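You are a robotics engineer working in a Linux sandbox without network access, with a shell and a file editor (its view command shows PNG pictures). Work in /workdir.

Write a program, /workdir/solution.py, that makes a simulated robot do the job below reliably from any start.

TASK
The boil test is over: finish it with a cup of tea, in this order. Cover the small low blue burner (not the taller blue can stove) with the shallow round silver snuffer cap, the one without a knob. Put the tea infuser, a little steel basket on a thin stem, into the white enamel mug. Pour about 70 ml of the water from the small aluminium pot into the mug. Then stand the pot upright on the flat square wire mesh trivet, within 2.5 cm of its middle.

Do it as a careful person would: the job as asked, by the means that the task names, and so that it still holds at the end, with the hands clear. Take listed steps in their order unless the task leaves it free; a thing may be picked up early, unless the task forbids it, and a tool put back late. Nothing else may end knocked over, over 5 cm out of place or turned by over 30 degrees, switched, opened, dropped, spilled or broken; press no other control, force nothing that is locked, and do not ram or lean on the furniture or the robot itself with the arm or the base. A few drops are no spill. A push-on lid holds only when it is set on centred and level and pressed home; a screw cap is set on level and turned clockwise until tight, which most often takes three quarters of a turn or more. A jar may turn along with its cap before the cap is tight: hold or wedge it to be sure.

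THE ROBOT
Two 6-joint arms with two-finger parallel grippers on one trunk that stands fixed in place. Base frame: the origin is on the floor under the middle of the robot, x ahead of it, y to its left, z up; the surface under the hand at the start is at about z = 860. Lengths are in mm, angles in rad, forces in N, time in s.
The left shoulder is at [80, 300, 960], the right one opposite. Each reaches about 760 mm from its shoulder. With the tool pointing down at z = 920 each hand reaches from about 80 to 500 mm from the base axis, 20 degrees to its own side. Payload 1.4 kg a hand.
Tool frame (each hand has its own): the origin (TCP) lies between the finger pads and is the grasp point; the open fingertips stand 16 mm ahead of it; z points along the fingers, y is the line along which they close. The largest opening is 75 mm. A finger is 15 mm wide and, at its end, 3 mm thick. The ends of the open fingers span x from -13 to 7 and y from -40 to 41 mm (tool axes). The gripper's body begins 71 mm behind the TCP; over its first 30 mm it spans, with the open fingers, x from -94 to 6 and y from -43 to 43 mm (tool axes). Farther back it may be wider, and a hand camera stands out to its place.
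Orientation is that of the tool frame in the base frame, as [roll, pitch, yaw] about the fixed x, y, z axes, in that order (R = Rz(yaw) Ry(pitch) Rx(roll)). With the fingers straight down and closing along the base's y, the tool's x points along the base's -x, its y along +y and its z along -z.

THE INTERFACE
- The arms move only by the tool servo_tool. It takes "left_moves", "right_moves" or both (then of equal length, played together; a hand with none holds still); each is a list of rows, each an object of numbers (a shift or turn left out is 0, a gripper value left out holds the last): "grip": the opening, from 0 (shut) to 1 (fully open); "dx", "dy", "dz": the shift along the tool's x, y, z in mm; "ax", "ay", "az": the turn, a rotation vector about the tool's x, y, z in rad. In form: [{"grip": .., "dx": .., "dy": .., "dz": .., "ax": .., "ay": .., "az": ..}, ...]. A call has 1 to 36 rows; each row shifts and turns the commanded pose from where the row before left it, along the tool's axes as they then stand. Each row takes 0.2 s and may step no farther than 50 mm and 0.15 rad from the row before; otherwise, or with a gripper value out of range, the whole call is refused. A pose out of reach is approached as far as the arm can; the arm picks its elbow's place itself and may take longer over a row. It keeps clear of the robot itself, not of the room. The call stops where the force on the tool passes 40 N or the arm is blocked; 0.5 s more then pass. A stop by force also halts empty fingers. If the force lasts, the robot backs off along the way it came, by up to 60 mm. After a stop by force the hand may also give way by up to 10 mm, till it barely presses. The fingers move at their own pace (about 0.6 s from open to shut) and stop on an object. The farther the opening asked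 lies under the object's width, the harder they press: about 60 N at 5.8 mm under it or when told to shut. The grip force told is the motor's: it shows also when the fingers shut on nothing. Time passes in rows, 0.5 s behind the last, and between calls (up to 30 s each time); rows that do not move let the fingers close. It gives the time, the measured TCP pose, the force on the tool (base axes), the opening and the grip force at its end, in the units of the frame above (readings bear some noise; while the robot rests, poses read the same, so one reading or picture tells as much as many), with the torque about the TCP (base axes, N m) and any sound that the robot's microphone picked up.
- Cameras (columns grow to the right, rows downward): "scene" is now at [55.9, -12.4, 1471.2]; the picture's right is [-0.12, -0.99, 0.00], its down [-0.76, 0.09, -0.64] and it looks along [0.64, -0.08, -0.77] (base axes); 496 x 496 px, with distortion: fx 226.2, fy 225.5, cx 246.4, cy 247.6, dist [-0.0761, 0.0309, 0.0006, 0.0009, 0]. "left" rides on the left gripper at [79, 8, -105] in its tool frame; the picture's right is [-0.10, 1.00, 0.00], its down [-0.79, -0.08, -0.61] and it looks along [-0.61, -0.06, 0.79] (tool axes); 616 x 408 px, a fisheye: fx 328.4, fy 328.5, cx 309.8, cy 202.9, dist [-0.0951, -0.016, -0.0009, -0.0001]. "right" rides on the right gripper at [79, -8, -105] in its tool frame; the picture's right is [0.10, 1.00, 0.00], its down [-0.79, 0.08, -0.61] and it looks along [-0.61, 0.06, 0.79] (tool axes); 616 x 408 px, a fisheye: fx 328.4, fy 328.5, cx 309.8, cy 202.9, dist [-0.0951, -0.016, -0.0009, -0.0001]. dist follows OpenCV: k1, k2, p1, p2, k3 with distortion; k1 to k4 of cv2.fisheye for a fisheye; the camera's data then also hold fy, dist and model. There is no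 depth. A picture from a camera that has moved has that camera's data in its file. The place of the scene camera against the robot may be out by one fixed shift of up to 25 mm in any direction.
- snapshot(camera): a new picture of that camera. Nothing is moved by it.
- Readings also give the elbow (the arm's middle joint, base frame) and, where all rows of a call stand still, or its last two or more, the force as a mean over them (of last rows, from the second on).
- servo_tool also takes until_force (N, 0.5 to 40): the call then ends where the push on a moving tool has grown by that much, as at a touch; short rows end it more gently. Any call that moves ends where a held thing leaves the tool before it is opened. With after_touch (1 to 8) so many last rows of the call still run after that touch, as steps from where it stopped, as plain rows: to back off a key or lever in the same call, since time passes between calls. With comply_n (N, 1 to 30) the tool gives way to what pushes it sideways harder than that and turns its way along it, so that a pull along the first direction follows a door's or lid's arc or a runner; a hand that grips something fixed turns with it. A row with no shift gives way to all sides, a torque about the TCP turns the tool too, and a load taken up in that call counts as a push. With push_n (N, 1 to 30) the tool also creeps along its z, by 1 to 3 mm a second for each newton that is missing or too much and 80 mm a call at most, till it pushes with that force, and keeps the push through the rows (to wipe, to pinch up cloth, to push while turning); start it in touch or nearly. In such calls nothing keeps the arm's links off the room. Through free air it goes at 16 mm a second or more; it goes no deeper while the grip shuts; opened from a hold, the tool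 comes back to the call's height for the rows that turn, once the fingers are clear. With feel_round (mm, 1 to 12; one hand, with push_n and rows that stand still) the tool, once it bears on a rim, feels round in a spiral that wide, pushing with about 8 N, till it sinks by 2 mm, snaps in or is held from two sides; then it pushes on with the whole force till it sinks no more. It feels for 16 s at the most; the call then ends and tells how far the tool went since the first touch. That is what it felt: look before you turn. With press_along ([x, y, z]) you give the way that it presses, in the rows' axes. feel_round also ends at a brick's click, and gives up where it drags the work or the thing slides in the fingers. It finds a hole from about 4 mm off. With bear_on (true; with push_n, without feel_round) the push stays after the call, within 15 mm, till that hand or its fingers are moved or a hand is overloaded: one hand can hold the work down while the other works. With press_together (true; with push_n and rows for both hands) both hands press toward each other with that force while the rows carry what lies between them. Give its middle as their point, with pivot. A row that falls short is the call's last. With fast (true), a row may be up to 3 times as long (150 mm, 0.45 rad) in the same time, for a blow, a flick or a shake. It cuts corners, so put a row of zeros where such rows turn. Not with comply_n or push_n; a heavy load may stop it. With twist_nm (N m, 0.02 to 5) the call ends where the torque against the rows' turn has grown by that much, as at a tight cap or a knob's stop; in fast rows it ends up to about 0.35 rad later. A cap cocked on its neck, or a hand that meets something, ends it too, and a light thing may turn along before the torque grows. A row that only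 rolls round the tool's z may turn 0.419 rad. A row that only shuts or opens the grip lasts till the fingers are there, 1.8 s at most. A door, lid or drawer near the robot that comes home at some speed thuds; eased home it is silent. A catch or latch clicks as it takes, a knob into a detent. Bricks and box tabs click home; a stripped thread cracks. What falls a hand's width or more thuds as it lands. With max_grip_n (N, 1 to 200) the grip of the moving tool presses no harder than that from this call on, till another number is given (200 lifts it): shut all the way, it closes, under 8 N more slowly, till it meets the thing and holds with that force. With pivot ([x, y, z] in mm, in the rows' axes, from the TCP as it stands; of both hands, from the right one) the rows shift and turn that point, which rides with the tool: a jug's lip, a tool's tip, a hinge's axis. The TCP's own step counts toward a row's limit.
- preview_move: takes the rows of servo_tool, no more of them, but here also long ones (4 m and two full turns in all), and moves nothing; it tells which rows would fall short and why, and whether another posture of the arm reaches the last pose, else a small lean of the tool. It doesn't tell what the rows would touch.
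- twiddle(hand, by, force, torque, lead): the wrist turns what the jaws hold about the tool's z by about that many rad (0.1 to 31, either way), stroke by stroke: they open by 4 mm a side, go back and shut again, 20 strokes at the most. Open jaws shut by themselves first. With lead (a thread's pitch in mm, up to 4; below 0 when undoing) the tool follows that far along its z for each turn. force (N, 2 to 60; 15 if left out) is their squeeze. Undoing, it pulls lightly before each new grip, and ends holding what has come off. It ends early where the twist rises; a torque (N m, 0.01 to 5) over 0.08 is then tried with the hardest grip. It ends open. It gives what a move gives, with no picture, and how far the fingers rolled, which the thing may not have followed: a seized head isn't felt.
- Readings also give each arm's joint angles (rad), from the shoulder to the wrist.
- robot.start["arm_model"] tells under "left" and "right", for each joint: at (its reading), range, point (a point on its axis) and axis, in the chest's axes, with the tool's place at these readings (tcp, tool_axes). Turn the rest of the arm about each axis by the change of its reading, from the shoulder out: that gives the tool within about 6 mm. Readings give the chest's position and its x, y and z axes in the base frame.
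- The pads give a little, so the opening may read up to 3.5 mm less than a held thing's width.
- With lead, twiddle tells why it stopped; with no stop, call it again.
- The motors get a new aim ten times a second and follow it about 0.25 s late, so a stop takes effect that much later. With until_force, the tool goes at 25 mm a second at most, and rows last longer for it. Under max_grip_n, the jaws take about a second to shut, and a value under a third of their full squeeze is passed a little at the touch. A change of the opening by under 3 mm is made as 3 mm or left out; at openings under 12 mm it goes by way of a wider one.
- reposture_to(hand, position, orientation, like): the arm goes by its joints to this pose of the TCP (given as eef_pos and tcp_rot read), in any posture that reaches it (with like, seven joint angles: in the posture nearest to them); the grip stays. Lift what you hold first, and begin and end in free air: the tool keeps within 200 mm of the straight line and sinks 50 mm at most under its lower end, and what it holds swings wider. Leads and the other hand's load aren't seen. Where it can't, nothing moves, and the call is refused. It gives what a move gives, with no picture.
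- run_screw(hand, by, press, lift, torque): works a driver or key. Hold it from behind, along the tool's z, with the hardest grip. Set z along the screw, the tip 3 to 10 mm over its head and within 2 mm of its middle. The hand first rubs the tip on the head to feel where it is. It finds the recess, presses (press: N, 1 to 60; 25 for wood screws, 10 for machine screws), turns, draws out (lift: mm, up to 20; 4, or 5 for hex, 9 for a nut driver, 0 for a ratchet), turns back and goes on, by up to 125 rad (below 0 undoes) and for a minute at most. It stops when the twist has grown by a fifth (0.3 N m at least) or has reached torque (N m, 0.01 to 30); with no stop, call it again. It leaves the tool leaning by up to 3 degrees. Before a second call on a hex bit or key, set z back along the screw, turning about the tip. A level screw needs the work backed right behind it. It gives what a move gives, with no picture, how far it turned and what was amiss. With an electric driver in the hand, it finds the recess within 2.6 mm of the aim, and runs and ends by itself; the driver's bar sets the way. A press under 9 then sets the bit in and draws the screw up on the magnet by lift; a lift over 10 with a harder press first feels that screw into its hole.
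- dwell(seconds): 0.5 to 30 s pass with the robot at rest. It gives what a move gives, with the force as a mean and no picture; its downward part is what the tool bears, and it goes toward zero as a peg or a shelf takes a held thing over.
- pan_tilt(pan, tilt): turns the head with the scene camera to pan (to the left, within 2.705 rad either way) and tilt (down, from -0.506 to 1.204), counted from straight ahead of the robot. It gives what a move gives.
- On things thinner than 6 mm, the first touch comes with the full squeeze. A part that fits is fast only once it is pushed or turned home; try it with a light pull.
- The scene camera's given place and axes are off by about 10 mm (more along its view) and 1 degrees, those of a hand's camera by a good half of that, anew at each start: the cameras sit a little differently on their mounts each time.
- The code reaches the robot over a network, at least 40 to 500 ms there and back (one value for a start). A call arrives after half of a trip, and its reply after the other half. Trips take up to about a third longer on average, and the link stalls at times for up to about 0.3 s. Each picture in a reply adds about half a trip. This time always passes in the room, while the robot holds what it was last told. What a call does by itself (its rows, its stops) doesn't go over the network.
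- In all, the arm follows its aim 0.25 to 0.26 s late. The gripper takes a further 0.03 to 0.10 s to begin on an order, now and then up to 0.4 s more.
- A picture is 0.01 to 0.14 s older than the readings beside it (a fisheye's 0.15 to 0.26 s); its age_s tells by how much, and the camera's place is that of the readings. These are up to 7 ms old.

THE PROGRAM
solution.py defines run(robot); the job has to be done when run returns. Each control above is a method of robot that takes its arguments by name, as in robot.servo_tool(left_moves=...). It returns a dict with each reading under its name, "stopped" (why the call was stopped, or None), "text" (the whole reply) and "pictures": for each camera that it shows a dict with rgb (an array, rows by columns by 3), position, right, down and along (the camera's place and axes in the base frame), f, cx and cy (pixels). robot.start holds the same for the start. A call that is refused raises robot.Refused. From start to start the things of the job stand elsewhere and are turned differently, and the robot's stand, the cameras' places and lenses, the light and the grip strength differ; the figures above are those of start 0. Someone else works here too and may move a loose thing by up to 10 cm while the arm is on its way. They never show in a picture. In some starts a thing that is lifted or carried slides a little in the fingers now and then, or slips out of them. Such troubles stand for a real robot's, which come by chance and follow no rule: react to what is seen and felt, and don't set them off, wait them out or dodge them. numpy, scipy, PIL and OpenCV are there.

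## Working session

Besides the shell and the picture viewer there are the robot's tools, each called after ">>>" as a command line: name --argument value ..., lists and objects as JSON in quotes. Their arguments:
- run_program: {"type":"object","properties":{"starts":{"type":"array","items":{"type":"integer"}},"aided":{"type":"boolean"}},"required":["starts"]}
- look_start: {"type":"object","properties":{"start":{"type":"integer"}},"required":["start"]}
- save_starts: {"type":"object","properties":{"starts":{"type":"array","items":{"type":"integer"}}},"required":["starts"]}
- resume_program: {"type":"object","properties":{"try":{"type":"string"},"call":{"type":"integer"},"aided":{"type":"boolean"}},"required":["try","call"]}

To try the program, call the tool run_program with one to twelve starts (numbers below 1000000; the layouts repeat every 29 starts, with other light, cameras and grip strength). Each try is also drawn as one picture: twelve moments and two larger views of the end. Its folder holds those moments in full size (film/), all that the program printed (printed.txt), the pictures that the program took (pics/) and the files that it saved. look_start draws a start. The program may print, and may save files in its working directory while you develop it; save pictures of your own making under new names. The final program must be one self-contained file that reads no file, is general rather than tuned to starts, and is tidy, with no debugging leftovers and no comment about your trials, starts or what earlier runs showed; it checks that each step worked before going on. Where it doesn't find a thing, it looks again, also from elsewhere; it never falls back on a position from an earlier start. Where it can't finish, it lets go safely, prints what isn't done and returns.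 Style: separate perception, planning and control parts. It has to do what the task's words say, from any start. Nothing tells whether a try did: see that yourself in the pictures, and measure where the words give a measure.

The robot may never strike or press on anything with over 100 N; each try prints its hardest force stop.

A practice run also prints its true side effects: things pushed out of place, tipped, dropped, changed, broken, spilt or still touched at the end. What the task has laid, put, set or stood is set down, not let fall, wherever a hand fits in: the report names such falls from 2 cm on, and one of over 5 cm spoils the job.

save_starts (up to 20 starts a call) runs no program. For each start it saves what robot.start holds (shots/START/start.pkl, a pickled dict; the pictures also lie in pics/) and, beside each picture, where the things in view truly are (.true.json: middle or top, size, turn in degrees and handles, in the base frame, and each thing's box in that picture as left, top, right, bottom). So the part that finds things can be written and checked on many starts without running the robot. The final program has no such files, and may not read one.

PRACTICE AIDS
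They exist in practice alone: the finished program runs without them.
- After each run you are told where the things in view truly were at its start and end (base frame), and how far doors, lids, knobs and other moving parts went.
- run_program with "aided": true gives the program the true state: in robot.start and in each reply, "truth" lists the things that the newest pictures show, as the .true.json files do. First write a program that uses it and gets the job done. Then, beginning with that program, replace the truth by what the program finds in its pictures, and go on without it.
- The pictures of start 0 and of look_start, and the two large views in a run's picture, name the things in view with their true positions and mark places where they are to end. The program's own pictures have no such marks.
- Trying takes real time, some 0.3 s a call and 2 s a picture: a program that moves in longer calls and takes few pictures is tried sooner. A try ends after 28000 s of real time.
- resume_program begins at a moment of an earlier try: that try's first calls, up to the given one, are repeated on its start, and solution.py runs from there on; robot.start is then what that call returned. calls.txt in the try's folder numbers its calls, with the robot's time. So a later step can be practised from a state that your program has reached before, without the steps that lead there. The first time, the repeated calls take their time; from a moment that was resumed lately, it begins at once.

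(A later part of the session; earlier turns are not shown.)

```bash
cd /workdir/dev; cat src/4_kin.py src/5_plan.py
```

```text
# ======================================================================================
# Planning: the arm
# ======================================================================================

TOOL_DOWN = np.diag([-1.0, 1.0, -1.0])


def tool_axes(yaw, lean, roll=0.0):
    """Fingers down, then leaned toward the heading yaw; without roll they close along a level line."""
    return turn(UP * yaw) @ turn([0, -lean, 0]) @ TOOL_DOWN @ turn(UP * roll)


class Kinematics:
    """One arm: a turret, three parallel joints and a two-joint wrist."""

    JOINTS = [0, 1, 3, 4, 5, 6]
    LINK_WEIGHTS = np.array([0, 14, 10, 4.5, 4, 7])
    # Joint offsets, sag per N m, backlash, turn of the camera's mount, shift of the arm's foot.
    ERROR_SPREADS = np.r_[DEG * np.r_[0.6, 0.7, 0.7, 3, 1.8, 2.8, 0.05, 0.08, 0.35, 0.2, [0.08] * 6, [0.4] * 3], 3, 3, 3]

    def __init__(self, model, chest):
        self.at, self.range, self.axis = (np.array(model[k])[self.JOINTS] for k in ("at", "range", "axis"))
        self.point = p = np.array(model["point"])[self.JOINTS] + chest
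        self.tool = Pose(np.array(model["tcp"]) + chest, turn(turn_vector(np.transpose(model["tool_axes"]))))
        wrist = p[4] + self.axis[4] * np.dot(p[5] - p[4], self.axis[4])
        self.wrist = self.tool.inverse().apply(wrist)
        self.base = np.array([p[0][0], p[0][1], p[1][2]])
        self.offset, self.upper, self.fore, self.link = np.linalg.norm(np.diff([self.base, *p[1:4], wrist], axis=0), axis=1)
        self.kink = self.at[2] - np.arccos(unit(p[2] - p[1]) @ unit(p[3] - p[2]))
        self.sign = np.sign(self.axis[0][2])
        self.trimmed = 0.85 * self.jacobian(self.at, self.tool.pos) * np.repeat([1, 0], 3)[:, None]

    def chain(self, q):
        """The joints' points and axes, and the tool's pose."""
        points, axes = np.vstack([self.point, self.tool.pos]), np.vstack([self.axis, self.tool.R.T])
        for i in range(6):
            T = turn(axes[i] * (q[i] - self.at[i]))
            points[i + 1:] = (points[i + 1:] - points[i]) @ T.T + points[i]
            axes[i + 1:] = axes[i + 1:] @ T.T
        return points[:6], axes[:6], Pose(points[6], axes[6:].T)

    def forward(self, q):
        return self.chain(q)[2]

    def inverse(self, tool):
        """The joint angles for a pose, and how much reach is then left."""
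        w = tool.apply(self.wrist) - self.base
        yaw = bearing(w)
        M = turn(-yaw * UP) @ tool.R @ TOOL_DOWN
        pitch, side, roll = np.arctan2(M[0, 2], M[2, 2]), -np.arcsin(M[1, 2]), np.arctan2(M[1, 0], M[1, 1])
        out = np.hypot(w[0], w[1]) - self.offset + self.link * np.sin(pitch)
        up = w[2] + self.link * np.cos(pitch)
        span = np.hypot(out, up)
        bend = np.arccos(np.clip((span ** 2 - self.upper ** 2 - self.fore ** 2) / (2 * self.upper * self.fore), -1, 1))
        shoulder = np.arctan2(out, up) - np.arctan2(self.fore * np.sin(bend), self.upper + self.fore * np.cos(bend))
        elbow, s = bend + self.kink, self.sign
        q = np.array([s * yaw, shoulder, elbow, np.pi + pitch - shoulder - elbow, np.pi / 2 - s * side, -s * roll])
        return q, self.upper + self.fore - span

    def jacobian(self, q, point):
        points, axes, _ = self.chain(q)
        return np.vstack([np.cross(axes, point - points).T, axes.T])

    def error_basis(self, q, slack, point):
        """How each unknown of the arm's error shifts and turns a point of the hand.

        In the arm's first posture the joints' offsets turn the tool, but hardly shift it: that part is trimmed out.
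        """
        points, axes, tool = self.chain(q)
        middles = (points + np.vstack([points[1:], tool.pos])) / 2
        moments = [np.cross(middles[i:] - points[i], -UP).T @ self.LINK_WEIGHTS[i:] @ axes[i] / 1000 for i in range(6)]
        joints = self.jacobian(q, point)
        mount = np.vstack([np.cross(tool.R.T, point - tool.pos).T, tool.R])
        return np.hstack([joints - self.trimmed, (joints * moments)[:, 1:5], joints * slack, mount, np.eye(6)[:, :3]])


class ArmModel:
    """An arm's kinematics together with what the bench map knows of its errors."""

    SPARE_REACH = 8.0

    def __init__(self, side, kinematics, bench):
        self.side, self.kin, self.bench = side, kinematics, bench
        self.mount = None

    def error(self, q, point, slack=0.0):
        return self.bench.error(self.side, self.kin.error_basis(q, slack, point))

    def as_read(self, tool, slack=0.0):
        """What the arm reads when its tool truly has this pose."""
        read = tool
        for _ in range(2):
            read = tool + -self.error(self.kin.inverse(read)[0], read.pos, slack)
        return read

    def reaches(self, tool, spare=SPARE_REACH):
        def leeway(pose):
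            q, left = self.kin.inverse(pose)
            low, high = self.kin.range.T
            return min(left - spare, 150 * np.minimum(q - low, high - q).min() - min(spare, 7))

        rough = leeway(tool)
        return (rough if abs(rough) > 40 else leeway(self.as_read(tool))) > 0

    def outward(self, place):
        return bearing(place - self.kin.base)

    def easy_pose(self, place, lean=0.0, swing=0.0, roll=0.0):
        """A pose at this place that leans no more than asked for, or than it must."""
        for needed in np.arange(lean, 80 * DEG, 2 * DEG):
            tool = Pose(np.asarray(place, float), tool_axes(self.outward(place) + swing, needed, roll))
            if self.reaches(tool):
                return tool
        return None


# ======================================================================================
# Planning: grasps, paths and the pour
# ======================================================================================

@dataclass(frozen=True)
class Load:
    """A thing in the hand, with its pose in tool axes."""

    shape: Shape
    pose: Pose

    def tool_for(self, thing):
        return thing @ self.pose.inverse()

    @property
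    def held_at(self):
        """The height on the thing at which the TCP lies."""
        return self.pose.inverse().pos[2]

    @property
    def hand_yaw(self):
        """Which way the hand faces, in the thing's axes."""
        return bearing(np.cross(self.pose.R[1], UP))


@dataclass(frozen=True)
class Margin:
    room: float   # from the things round about
    reach: float  # left to the arm, which gets unsteady when it is stretched out
    tip: int      # how many degrees a load may be tipped so that it gets farther


EASY = [Margin(24, 24, 0), Margin(13, 24, 0), Margin(24, 14, 0), Margin(13, 14, 0), Margin(13, 14, 4), Margin(13, 14, 8)]
TIGHT = [Margin(13, 9, 8), Margin(6, 14, 11), Margin(6, 9, 11)]
LEAST = Margin(3, ArmModel.SPARE_REACH, 11)


@lru_cache(maxsize=None)
def hand_balls(gap):
    """Balls (x, y, z, radius) in tool axes that cover the fingers, the gripper, the wrist and the camera."""
    finger = np.array([[1, 2, 11, 6], [-2, 3, 0, 8], [-6, 4, -16, 13], [-4, 8, -38, 14], [-28, 5, -36, 14], [-4, 12, -62, 16]])
    body = [[x, y, -88, 25] for x in (-15, -45, -72) for y in (-25, 25)] + [[-44, 0, z, 40] for z in (-130, -170)]
    racks = [[-2, y, -68, 12] for y in (-30, -10, 10, 30)]
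    camera = [[83, -7, -112, 14], [83, 7, -112, 14], [68, 0, -135, 12], [50, 0, -150, 12], [25, 0, -160, 12]]
    return np.vstack([(finger + [0, gap / 2, 0, 0]) * [1, side, 1, 1] for side in (-1, 1)] + [body, racks, camera])


@lru_cache(maxsize=None)
def thing_balls(shape):
    """Balls in the thing's own axes that cover its wall and its handle."""
    wall = [[*(heading(angle) * (radius - 2) + UP * height), 2]
            for radius, low, high in shape.body
            for height in np.linspace(low + 2, high - 2, int((high - low) / 8) + 1)
            for angle in np.linspace(0, 2 * np.pi, int(radius * 0.8), endpoint=False)]
    return np.array(wall + [[radius, 0, height, 5] for radius, height in shape.handle])


def posts(shape, pose):
    """Upright cylinders (x, y, top, radius) that cover a thing."""
    tipped = np.sqrt(max(1 - pose.z[2] ** 2, 0))
    body = [[*(pose.apply(UP * height) + UP * radius * tipped), radius]
            for radius, low, high in shape.body for height in np.linspace(high, low, 1 + int(tipped * (high - low) / 6))]
    return body + [[*pose.apply([radius, 0, height + 3]), 9] for radius, height in shape.handle[1:6:2]]


class Planner:
    """Chooses poses and paths that an arm reaches and that keep clear of the things on the bench."""

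    CARRY_Z, TRAVEL_Z = BENCH_Z + 28, BENCH_Z + 125
    NEAREST_X = 400  # things are kept well back from the bench's front edge
    AMPLE_ROOM, FAIR_ROOM, SCANT_ROOM = 24, 13, 5
    SWINGS = np.arange(-70, 71, 5) * DEG
    APPROACH = 42.0
    LENS = np.array([79.0, 0.0, -105.0])

    def __init__(self, model, things, ignore=()):
        self.model, self.things = model, things
        self.posts = np.array([post for shape, pose in things.items() if shape not in ignore for post in posts(shape, pose)]
                              + [[0, 0, 0, 0]])

    def ignoring(self, *shapes):
        return Planner(self.model, self.things, shapes)

    def supposing(self, shape, foot):
        return Planner(self.model, {**self.things, shape: Pose(foot, self.things[shape].R)})

    @staticmethod
    def balls(tool, load=None, hand=True):
        parts = [(tool, hand_balls(OPENING))] if hand else []
        if load:
            parts.append((tool @ load.pose, thing_balls(load.shape)))
        return np.vstack([pose.apply(balls[:, :3]) for pose, balls in parts]), np.hstack([balls[:, 3] for _, balls in parts])

    def beside_posts(self, centres):
        return np.maximum(apart(centres[:, None], self.posts[:, :3]) - self.posts[:, 3], 0)

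    def lens_room(self, tool):
        """The camera's clearance from the bench, which counts for more as the bench is flat and well known."""
        return 2.5 * (tool.apply(self.LENS)[2] - 14 - SHEET_Z)

    def room(self, tool, load=None):
        """The clearance of the hand and its load from the things and the bench."""
        centres, radii = self.balls(tool, load)
        gaps = np.hypot(self.beside_posts(centres), np.maximum(centres[:, 2:] - self.posts[:, 2], 0)).min(1) - radii
        return min(gaps.min(), self.lens_room(tool))

    def lift_for_room(self, tool, load, room):
        centres, radii = self.balls(tool, load)
        overlap = (radii[:, None] + room) ** 2 - self.beside_posts(centres) ** 2
        return np.where(overlap > 0, self.posts[:, 2] + np.sqrt(np.abs(overlap)) - centres[:, 2:], 0).max()

    def lowest(self, tool, load=None):
        centres, radii = self.balls(tool, load)
        return (centres[:, 2] - radii).min()

    def drawn_in(self, tool):
        """The pose, or the nearest one toward or away from the shoulder that is within reach."""
        outward = heading(self.model.outward(tool.pos))
        for back in sorted(np.arange(-60, 200, 4), key=abs):
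            if self.model.reaches(tool.shifted(-back * outward)):
                return tool.shifted(-back * outward)
        return None

    def way_up(self, tool, load=None):
        """Poses from this one upward, as far as the arm gets, till all of the hand and its load is over all the things."""
        rise = self.TRAVEL_Z - self.lowest(tool, load)
        way = [tool]
        for step in np.linspace(0, rise, int(np.ceil(max(rise, 0) / 20)) + 1)[1:]:
            way.append(self.drawn_in(tool.shifted(UP * step)) or way[-1])
        return way

    def skim(self, start, end, load, height, bow):
        """The risk and the poses of a way, bowed to one side, on which the load keeps a height and hops over what it meets."""
        step, aside = end - start, heading(bearing(end.pos - start.pos) + np.pi / 2)
        count = int(np.hypot(apart(start.pos, end.pos), 2.2 * bow) / 14 + np.linalg.norm(step[3:]) / 0.2) + 2
        way = [(start + step * part).shifted(aside * bow * np.sin(np.pi * part)) for part in np.linspace(0, 1, count)]
        feet = np.array([tool.apply(load.pose.pos) for tool in way])
        way = [tool.shifted(UP * (height - foot[2])) for tool, foot in zip(way, feet)]
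        over_clutter = self.model.bench.off_clutter(feet) < load.shape.radius + 20
        lifts = maximum_filter1d(np.maximum([self.lift_for_room(tool, load, self.AMPLE_ROOM) for tool in way], 22 * over_clutter), 3)
        over_things = self.beside_posts(feet).min(1) < load.shape.radius + 10
        astray = (feet[:, 0] < self.NEAREST_X) | (feet[:, 0] > feet[[0, -1], 0].max() + 10)
        risk = 25 + 20 * (lifts > 0) + lifts ** 2 / 25 + 200 * (astray | over_clutter | over_things)
        return risk.sum(), [tool.shifted(UP * lift) for tool, lift in zip(way, lifts)]

    def route(self, start, end, load):
        """A way to carry a load without tipping it: low over the bench, and round things rather than over them."""
        at_ends = min(self.room(start, load), self.room(end, load)) - 1
        bows = [bow for bow in (0, 40, -40, 80, -80, 130, -130) if abs(bow) <= 0.8 * apart(start.pos, end.pos)]
        for height in np.linspace(self.CARRY_Z, self.TRAVEL_Z, 3):
            ways = sorted((self.skim(start, end, load, height, bow) for bow in bows), key=lambda one: one[0])
            for room, (_, way) in product((self.FAIR_ROOM, self.SCANT_ROOM), ways[:4]):
                way = [self.drawn_in(tool) for last, goal in zip([start] + way, way + [end]) for tool in last.steps_to(goal, 15.5)]
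                if all(tool and self.room(tool, load) >= min(room, at_ends) for tool in way):
                    return way
        return None

    def high_route(self, start, end, load):
        return self.way_up(start, load)[1:] + self.way_up(end, load)[::-1]

    def swing(self, start, end):
        """A way for the empty hand over the top of all the things; it goes by the joints, which keeps it within reach."""
        up, down, kin = self.way_up(start), self.way_up(end)[::-1], self.model.kin
        between = np.linspace(kin.inverse(up[-1])[0], kin.inverse(down[0])[0], 7)[1:-1]
        return up[1:] + [self.way_up(self.drawn_in(pose) or pose)[-1] for pose in map(kin.forward, between)] + down

    def viewpoint(self, place, radius, swing=0.0, roll=0.0, steepest=55 * DEG):
        """A pose from which the camera sees a place from close by and from above; a rolled hand looks down more steeply."""
        yaw = self.model.outward(place) + swing
        choices = product(np.arange(170, 450, 20), np.arange(30 * DEG, steepest, 3 * DEG))
        for distance, elevation in sorted(choices, key=lambda choice: choice[0] - 8 * choice[1] / DEG):
            size = np.arctan(radius / distance)
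            spot = unit(np.array([-np.tan(6 * DEG + size + 0.07 * abs(roll)), np.tan(36 * DEG - size) * -np.sin(roll), 1]))
            ahead, aside, up = tool_axes(0, 0, roll) @ spot
            out = np.sqrt(np.cos(elevation) ** 2 - aside ** 2)
            axes = tool_axes(yaw - np.arctan2(aside, out), np.arctan2(out, np.sin(elevation)) - np.arctan2(ahead, -up), roll)
            tool = Pose(place - axes @ (distance * spot + self.model.mount.pos), axes)
            if self.model.reaches(tool) and self.lowest(tool) > BENCH_Z + 65 and self.room(tool) > self.AMPLE_ROOM:
                return tool
        return None

    def backed_off(self, tool):
        return self.drawn_in(tool.shifted(-self.APPROACH * tool.z))

    def approachable(self, tool, margin):
        """Whether the empty hand can come down to a pose and leave it again."""
        if not self.model.reaches(tool, margin.reach) or self.room(tool) < margin.room:
            return False
        back = self.backed_off(tool)
        return back is not None and all(self.room(pose) >= margin.room for pose in [tool + (back - tool) / 2] + self.way_up(back))

    def grasps(self, shape, holds):
        """All ways to take a thing, each with its cost."""
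        thing, style = self.things[shape], GRASP_STYLES[shape]
        outward = self.model.outward(thing.pos)
        for swing, lean, hold in product(self.SWINGS, np.arange(*style.leans, 2) * DEG, holds):
            axes = tool_axes(outward + swing, lean)
            cost = hold.cost + abs(lean / DEG - style.best_lean) + 0.25 * abs(swing) / DEG
            off_handle = np.arccos(min(abs(axes[:, 1] @ thing.R[:, 0]), 1)) / DEG
            if off_handle >= hold.off_handle:
                yield cost + max(1.45 * hold.off_handle - off_handle, 0), Pose(thing.apply(hold.point) - axes @ hold.pad, axes)

    def standing(self, load, thing, margin):
        """The tool's pose that sets the load down so; at the end of the arm's reach, tipped a little and just short of it."""
        hinge, descent = load.tool_for(thing).R[:, 1], UP * GRASP_STYLES[load.shape].descent
        tools = [load.tool_for(thing + np.r_[UP, -hinge * DEG] * tip) for tip in range(margin.tip + 1)]
        for tool, farther in zip(tools, tools[1:]):
            if self.model.reaches(tool.shifted(descent), 14) or self.lens_room(farther) < margin.room:
                return tool
        return tools[-1]

    def over(self, load, foot, margin):
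        """The tool's poses from which the load can be lowered to stand at a place, the best first."""
        facing_out = self.model.outward(foot) - load.hand_yaw
        planner = self.ignoring(load.shape, *(shape for shape, pose in self.things.items() if apart(pose.pos, foot) < 25))
        for swing in sorted(self.SWINGS, key=abs):
            tool = self.standing(load, Pose(foot, turn(UP * (facing_out + swing))), margin)
            above = tool.shifted(UP * GRASP_STYLES[load.shape].descent)
            if self.model.reaches(above, margin.reach) and planner.approachable(tool, margin):
                yield above

    def first_with_route(self, start, goals, load):
        return next((goal for goal in islice(goals, 6) if self.route(start, goal, load)), None)

    def free(self, shape, feet):
        """Those of the places on the bench where the thing would stand clear of everything."""
        gaps = [self.ignoring(shape).beside_posts(feet).min(1), apart(feet, self.things[TRIVET].pos) - 25,
                self.model.bench.off_clutter(feet)]
        return feet[(np.min(gaps, 0) > shape.radius + 30) & (feet[:, 0] >= self.NEAREST_X)]

    def free_places(self, shape):
        """Places nearer to the robot where the thing could stand for a while, the handiest first."""
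        here = self.things[shape].pos
        xs, ys = np.arange(self.NEAREST_X, max(here[0] - 50, 520), 20), np.arange(-160, 161, 20)
        feet = self.free(shape, lattice(xs, ys, [BENCH_Z]))
        room = np.minimum(self.ignoring(shape).beside_posts(feet).min(1), 110)
        cost = (0.2 * np.abs(feet[:, 1]) if shape is INFUSER else 0.5 * apart(feet, here)) - room
        return [foot for foot in feet[cost.argsort()] if apart(foot, here) > 45]

    def refuge(self, load, known):
        """A pose nearby in which the load can be stood on the bench, on the way back to one where it is known to fit."""
        here, span = self.things[load.shape].levelled(BENCH_Z), np.arange(-180, 181, 15)
        feet = self.free(load.shape, here.pos + lattice(span, span, [0]))
        feet = feet[apart(feet, here.pos) < apart(known.pos, here.pos) - 20]
        poses = (Pose(foot, here.R) for foot in feet[np.argsort(apart(feet, here.pos) + 0.5 * apart(feet, known.pos))])
        return next((pose for pose in poses if self.approachable(load.tool_for(pose), EASY[0])), known)

    def pours(self, load, last_tilt, spare_reach):
        """The pours that the arm can do with the pot held so, the best first."""
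        mug, infuser = self.things[MUG].pos, self.things[INFUSER].apply(UP * 100)
        hand_yaw, outward = load.hand_yaw, self.model.outward(mug)
        choices = []
        for swing, aside in product(self.SWINGS[::2], np.arange(-55, 56, 11) * DEG):
            pour = Pour(self, load, turn(UP * (outward + swing - hand_yaw)), heading(outward + swing + aside))
            off_handle = abs(wrap(hand_yaw + aside)) / DEG
            off_stream = min(apart(infuser, mug + pour.way * along) for along in (-25, -10, 5, 20))
            cost = (np.interp(off_handle, [25, 60], [100, 0]) + np.interp(off_stream, [5, 16], [50, 0])
                    + 0.2 * abs(swing) / DEG + 0.2 * abs(abs(aside) / DEG - 35))
            choices.append((cost, pour))
        for _, pour in sorted(choices, key=lambda choice: choice[0]):
            DEV.pour_cost = round(_)  #DEV
            if all(self.model.reaches(pour.tool(tilt), spare_reach) for tilt in np.linspace(last_tilt + 3 * DEG, 0, 6)):
                yield pour


@dataclass(frozen=True)
class Pour:
    """The pot tips toward a level direction, about its lip, low over the mug."""

    planner: Planner
    load: Load
    upright: np.ndarray
    way: np.ndarray

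    STEP = 2.9 * DEG

    def tool(self, tilt, ahead=16.0):
        """The tool's pose at a tilt, with the lip so far past the mug's middle."""
        tipping = turn(np.cross(UP, self.way) * tilt)
        lip = self.planner.things[MUG].pos + UP * MUG.height + self.way * ahead
        pot = Pose(lip - tipping @ (self.way * Water.LIP[0] + UP * Water.LIP[1]), tipping @ self.upright)
        tool = self.load.tool_for(pot)
        return tool.shifted(UP * self.planner.lift_for_room(tool, self.load, 10))

    def stroke(self, first, last):
        """A pose for each row. A slow stream would cling to the wall, so the pot tips briskly, and sharply back to drip off."""
        tilts = np.linspace(first, last, int(np.clip((last - first) / self.STEP + 1.5, 3, 27)))[1:]
        forth = [(tilt, np.interp(tilt - first, [0, 10 * DEG], [16, 4])) for tilt in tilts]
        back = [(max(last - by * DEG, 0), ahead) for by, ahead in [(12, 9), (25, 26), (37, 44)] + [(45, 38)] * 6]
        return [self.tool(*where) for where in forth + back]


@dataclass(frozen=True)
class Hold:
    pad: tuple             # a point between the pads, in tool axes
    point: tuple           # the point of the thing that it goes to
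    cost: float = 0
    off_handle: float = 0  # the least angle between the fingers' closing line and the thing's handle, in degrees


@dataclass(frozen=True)
class GraspStyle:
    leans: tuple          # range of the hand's lean, in degrees
    best_lean: float
    force: float
    widths: tuple         # the openings at which the thing may be held
    descent: float        # how far it comes straight down to its goal
    holds: tuple
    far_holds: tuple = ()  # these reach farther, but serve only to bring the thing closer


GRASP_STYLES = {
    CAP: GraspStyle(leans=(20, 60), best_lean=38, force=20, widths=(63,), descent=28,
                    holds=(Hold((-1, 0, 7), (0, 0, 14.5)), Hold((-2, 0, 11), (0, 0, 14), 8)),
                    far_holds=(Hold((0, 0, 12), (0, 0, 19), 20),)),
    INFUSER: GraspStyle(leans=(14, 58), best_lean=28, force=25, widths=(10,), descent=88,
                        holds=(Hold((-1, 0, 6), (0, 0, 95)),)),
    POT: GraspStyle(leans=(36, 76), best_lean=46, force=16, widths=(63, 8.5), descent=20,
                    holds=(Hold((-1, 0, 1), (0, 0, 35), 0, 33), Hold((-1, 0, 3), (0, 0, 43), 8, 33),
                           Hold((-2, 0, 7), (0, 0, 45), 16, 33)),
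                    far_holds=(Hold((0, 0, 11), (0, 0, 59), 25), Hold((0, 0, 10), (44, 0, 36), 0, 65))),
}


def goals_at(foot):
    return lambda planner, load, margin: planner.over(load, foot, margin)


def choose_grasp(planners, shape, goals, margins, far=False):
    """The planner and pose of the roomiest and cheapest grasp with which the thing can be taken to one of its goals."""
    holds = GRASP_STYLES[shape].holds + GRASP_STYLES[shape].far_holds * far
    choices = [(cost, planner, tool) for planner in (one.ignoring(shape) for one in planners)
               for cost, tool in planner.grasps(shape, holds) if planner.model.kin.inverse(tool)[1] > -30]
    useless = set()
    for margin, (cost, planner, tool) in product(margins, sorted(choices, key=lambda choice: choice[0])):
        load = Load(shape, tool.inverse() @ planner.things[shape])
        hold = (margin, planner, *load.pose.pos.round(1))
        if hold not in useless and planner.approachable(tool, margin):
            ends = list(islice(goals(planner, load, margin), 2))
            if not ends:
                useless.add(hold)
            elif planner.first_with_route(tool, ends, load):
                DEV.plan = (margin.room, margin.reach, round(cost))  #DEV
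                return planner, tool
    return None


def plan_taking(planners, shape, goals, movable):
    """What to pick up next and how, and the free place that it goes to if it is only moved to make the taking easier."""
    for margins in (EASY, EASY + TIGHT):
        choice = choose_grasp(planners, shape, goals, margins)
        if choice:
            return shape, choice, None
        for moved in movable:
            for foot in planners[0].free_places(moved)[:20:4]:
                if choose_grasp([planner.supposing(moved, foot) for planner in planners], shape, goals, margins[-1:]):
                    choice = choose_grasp(planners, moved, goals_at(foot), margins, far=True)
                    if choice:
                        return moved, choice, foot
    raise Trouble(f"the {shape.name} can't be taken to its place")
```

```bash
cd /workdir/dev; cat src/6_arm.py src/devtools.py
```

```text
# ======================================================================================
# Control: one arm
# ======================================================================================

class Arm:
    """Moves one hand to true poses and takes its pictures."""

    ROW_TIME = 0.2
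    BACKLASH = 0.12 * DEG
    MM_WORTH = np.array([1, 1, 1, 80, 80, 80])
    SAG_RANGE = np.array([[-20, -20, -16, -20, -20, -20], [20, 20, 28, 20, 20, 20]]) / MM_WORTH
    JIGGLE = np.outer([2, -2, 1.5, -1, 0], UP)

    def __init__(self, robot, model):
        self.robot, self.model, self.side, self.kin = robot, model, model.side, model.kin
        self.sign = 1 if self.side == "left" else -1
        self.q, self.slack, self.sag, self.load = self.kin.at, np.zeros(6), np.zeros(6), None
        self.note(robot.start)
        self.command = self.read

    def note(self, reply):
        def reading(name):
            return np.array(reply[f"{self.side}_{name}"], float)

        self.read = Pose(reading("eef_pos"), Rotation.from_euler("xyz", reading("tcp_rot")).as_matrix())
        self.gap = float(reading("finger_gap"))
        self.holding = self.gap > 2 and reading("grip_force") > 4
        self.stopped = reply["stopped"] or ("it fell short" if "out of reach" in reply["text"] else None)
        q = self.kin.inverse(self.read)[0]
        self.q, self.slack = q, np.clip(self.slack + (q - self.q) / self.BACKLASH, -1, 1)
        self.reply = reply  #DEV

    @property
    def pose(self):
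        return self.read + self.model.error(self.q, self.read.pos, self.slack)

    def play(self, commands, grip=None, **options):
        """Sends a list of commanded poses, one for each row."""
        for first in range(0, len(commands), 36):
            rows = []
            for command in commands[first:first + 36]:
                step = self.command.inverse() @ command
                rows.append(dict(zip(("dx", "dy", "dz", "ax", "ay", "az"), map(float, [*step.pos, *turn_vector(step.R)]))))
                self.command = command
            if grip is not None:
                rows[0]["grip"] = float(np.clip(grip / OPENING, 0, 1))
            self.note(self.robot.servo_tool(**{f"{self.side}_moves": rows}, **options))
            DEV.lag.append((self.side, [self.kin.inverse(c)[0] for c in commands[first:first + 36]], self.q, DEV.t, bool(self.load), DEV.calls, (self.command - self.read)[:3], self.read.pos))  #DEV
            if self.stopped:
                print("  STOP", DEV.calls, self.side, self.pose.pos.round(1), self.reply["text"][:400])  #DEV
                self.command = self.read
                raise Setback(f"the {self.side} arm stopped: {self.stopped}")

    def aim(self, pose):
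        """The command that brings the tool to a true pose."""
        return self.model.as_read(pose, self.slack) + self.sag

    def follow(self, poses, speed=130.0):
        """Moves through true poses in straight lines; the speed is in mm/s."""
        self.sag[2] = max(self.sag[2], 0)
        commands = [self.command]
        for pose in poses:
            commands += commands[-1].steps_to(self.aim(pose), self.ROW_TIME * speed)
        self.play(commands[1:])

    def correction(self, pose):
        """The part of the way to a pose that small turns of the joints can make up."""
        J = self.kin.jacobian(self.q, self.read.pos) * self.MM_WORTH[:, None]
        turns = np.linalg.solve(J.T @ J + 45 ** 2 * np.eye(6), J.T @ ((pose - self.pose) * self.MM_WORTH))
        return J @ turns / self.MM_WORTH

    def settle(self, pose, within=2.0, tries=9, speed=50.0):
        """Eases to a true pose and works off the joints' sag there; gives the distance that is left.

        Each move ends with a fading jiggle, which keeps the joints from sticking.
        """
        unsagged, step = self.model.as_read(pose, self.slack), np.zeros(6)
        for tried in range(tries):
            if tried:
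                overshot = (self.correction(pose) * step)[:3].sum() < 0
                step = self.correction(pose) * (0.5 if overshot else 0.8)
                self.sag = np.clip(self.sag + step, *self.SAG_RANGE)
            goal = unsagged + self.sag
            self.play(self.command.steps_to(goal, self.ROW_TIME * speed) + [goal.shifted(shift) for shift in self.JIGGLE])
            DEV.offs.append((pose - self.pose)[:3].round(1))  #DEV
            if np.linalg.norm(self.correction(pose) * self.MM_WORTH) < within:
                break
        print("   settle", *[o[2] for o in DEV.offs[:-1]], DEV.offs[-1], round(np.linalg.norm((pose - self.pose)[3:]) / DEG, 1), "sag", self.sag[2].round(1)); DEV.offs.clear()  #DEV
        return np.linalg.norm(pose.pos - self.pose.pos)

    def arrive(self, pose, **options):
        if self.settle(pose, **options) > 7:
            raise Setback(f"something is in the way of the {self.side} hand")

    def grip(self, gap, force=None):
        self.play([self.command] * 2, grip=gap, **({"max_grip_n": force} if force else {}))

    def picture(self):
        self.play([self.command])
        return View(self.side, self.robot.snapshot(camera=self.side)["pictures"][self.side])

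    def look(self):
        """A view with the fingers masked and the pose that the arm's model gives."""
        view = self.picture()
        view.pose = view.read = self.read @ self.model.mount
        view = view.without(*(view.project(self.read.apply(shape)) for shape in [PALM_OUTLINE, *finger_outlines(self.gap)]))
        view.error_basis = self.kin.error_basis(self.q, self.slack, view.read.pos)
        self.model.bench.expect(view)
        DEV.view(view, self)  #DEV
        return self.model.bench.balance(view)


import pickle, sys, time, os
np.set_printoptions(precision=2, suppress=True, linewidth=200)
class Dev:
    def __init__(s): s.views=[]; s.truth={}; s.tag=''; s.calls=0; s.t=0; s.tracks=[]; s.offs=[]; s.lag=[]; s.states={}; s.job=None
    def wrap(s, robot):
        class W:
            def __getattr__(w, k):
                f=getattr(robot,k)
                if k in('start','Refused'): return f
                def call(**a):
                    if s.job: s.states[s.calls]=s.state()
                    r=f(**a); s.calls+=1; s.t=r.get('t',s.t)
                    for t in r.get('truth') or []: s.truth[t['name']]=t
                    for l in r['text'].split('\n'):
                        if 'sound' in l.lower() or 'heard' in l.lower(): print('  SOUND',l)
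                    return r
                return call
        for t in robot.start.get('truth') or []: s.truth[t['name']]=t
        return W()
    N=dict(cap='silver snuffer cap',burner='small blue burner',infuser='steel tea infuser',mug='enamel mug',pot='aluminium pot',trivet='square mesh trivet')
    def at(s,n):
        t=s.truth[s.N[n]]; return np.array([*t['centre'][:2],t['foot_top_z'][0]],float)
    def say(s,n):
        t=s.truth.get(s.N[n]); return t and f"{n} {t['centre']} yaw {t['yaw']} tilt {t['tilt']} z {t['foot_top_z']}"
    def cmp(s,shape,pose):
        n=shape.name.split()[-1];t=s.truth.get(s.N[n])
        if not t: return ''
        c=np.array(t['centre'],float)-dict(mug=16,pot=5).get(n,0)*heading((t['yaw']+90*(n=='pot'))*DEG)
        return f"vs truth {(pose.apply(UP*shape.height/2)-c).round(1)} tilt {np.arccos(min(pose.z[2],1))/DEG:.1f}/{t['tilt']}"
    def view(s, v, arm=None):
        v.tag=s.tag; v.truth={k:s.truth.get(n) for k,n in s.N.items()}; v.call=s.calls; v.t=s.t
        v.clear0=v.clear>0
        if arm: v.gap=arm.gap; v.mount=arm.model.mount; v.tool=arm.pose; v.load=arm.load and arm.load.shape.name; v.held=arm.load and arm.load.pose
        s.views.append(v)
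    def state(s):
        H=s.job.hands;P=lambda p:p and (p.pos.tolist(),p.R.tolist())
        return dict(at={k.name:P(p) for k,p in H.world.at.items()},joined={a.name:b.name for a,b in H.world.joined.items()},side=H.arm.side,taken=P(H.rest),
          belief={k:b[0].tolist() for k,b in H.bench.belief.items()},wood={k:w.tolist() for k,w in H.bench.wood.items()},
          arms={k:(P(a.command),a.sag.tolist(),a.load and (a.load.shape.name,P(a.load.pose)),P(a.model.mount)) for k,a in H.arms.items()})
    def restore(s,robot,d):
        J=Job(robot);H=J.hands;P=lambda p:p and Pose(np.array(p[0]),np.array(p[1]));B={S.name:S for S in(CAP,BURNER,POT,MUG,INFUSER,TRIVET)}
        H.world.at.update({B[k]:P(p) for k,p in d['at'].items()});H.world.joined={B[a]:B[b] for a,b in d['joined'].items()};H.arm=H.arms[d['side']];H.rest=P(d['taken'])
        H.bench.belief={k:(np.array(b),np.zeros((len(b),)*2)) for k,b in d['belief'].items()};H.bench.wood={k:np.float32(w) for k,w in d['wood'].items()}
        H.located_view=lambda: H.arm.look()
        for k,(c,sag,l,m) in d['arms'].items():
            a=H.arms[k];a.command=P(c);a.sag=np.array(sag);a.load=l and Load(B[l[0]],P(l[1]));a.model.mount=P(m)
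        H.first_hold=H.arm.load
        return J
    def dump(s):
        pickle.dump(s.states,open('states.pkl','wb'))
        P=lambda p:(p.pos,p.R)
        out=[{k:(P(x) if isinstance(x,Pose) else x) for k,x in vars(v).items() if k in('camera','focal','centre','dist','fisheye','pose','read','error_basis','tag','truth','call','t','gap','mount','tool','load','held')}|dict(rgb=cv2.imencode('.png',v.rgb.astype(np.uint8))[1],clear=np.packbits(v.clear0)) for v in s.views]
        pickle.dump(s.lag,open('lag.pkl','wb'));pickle.dump(out,open('views.pkl','wb'))
    def run(s, main, robot):
        out=sys.stdout
        with open('log.txt','w') as f:
            sys.stdout=f
            try: main(s.wrap(robot))
            except BaseException:
                import traceback; traceback.print_exc(file=f); print('CRASH',traceback.format_exc()[-600:],file=out)
            finally:
                import resource; print('USE',resource.getrusage(0).ru_maxrss//1024,'MB',round(time.process_time()),'s cpu',round(s.t),'s',s.calls,'calls',file=f); sys.stdout=out; s.dump()
DEV=Dev()
```

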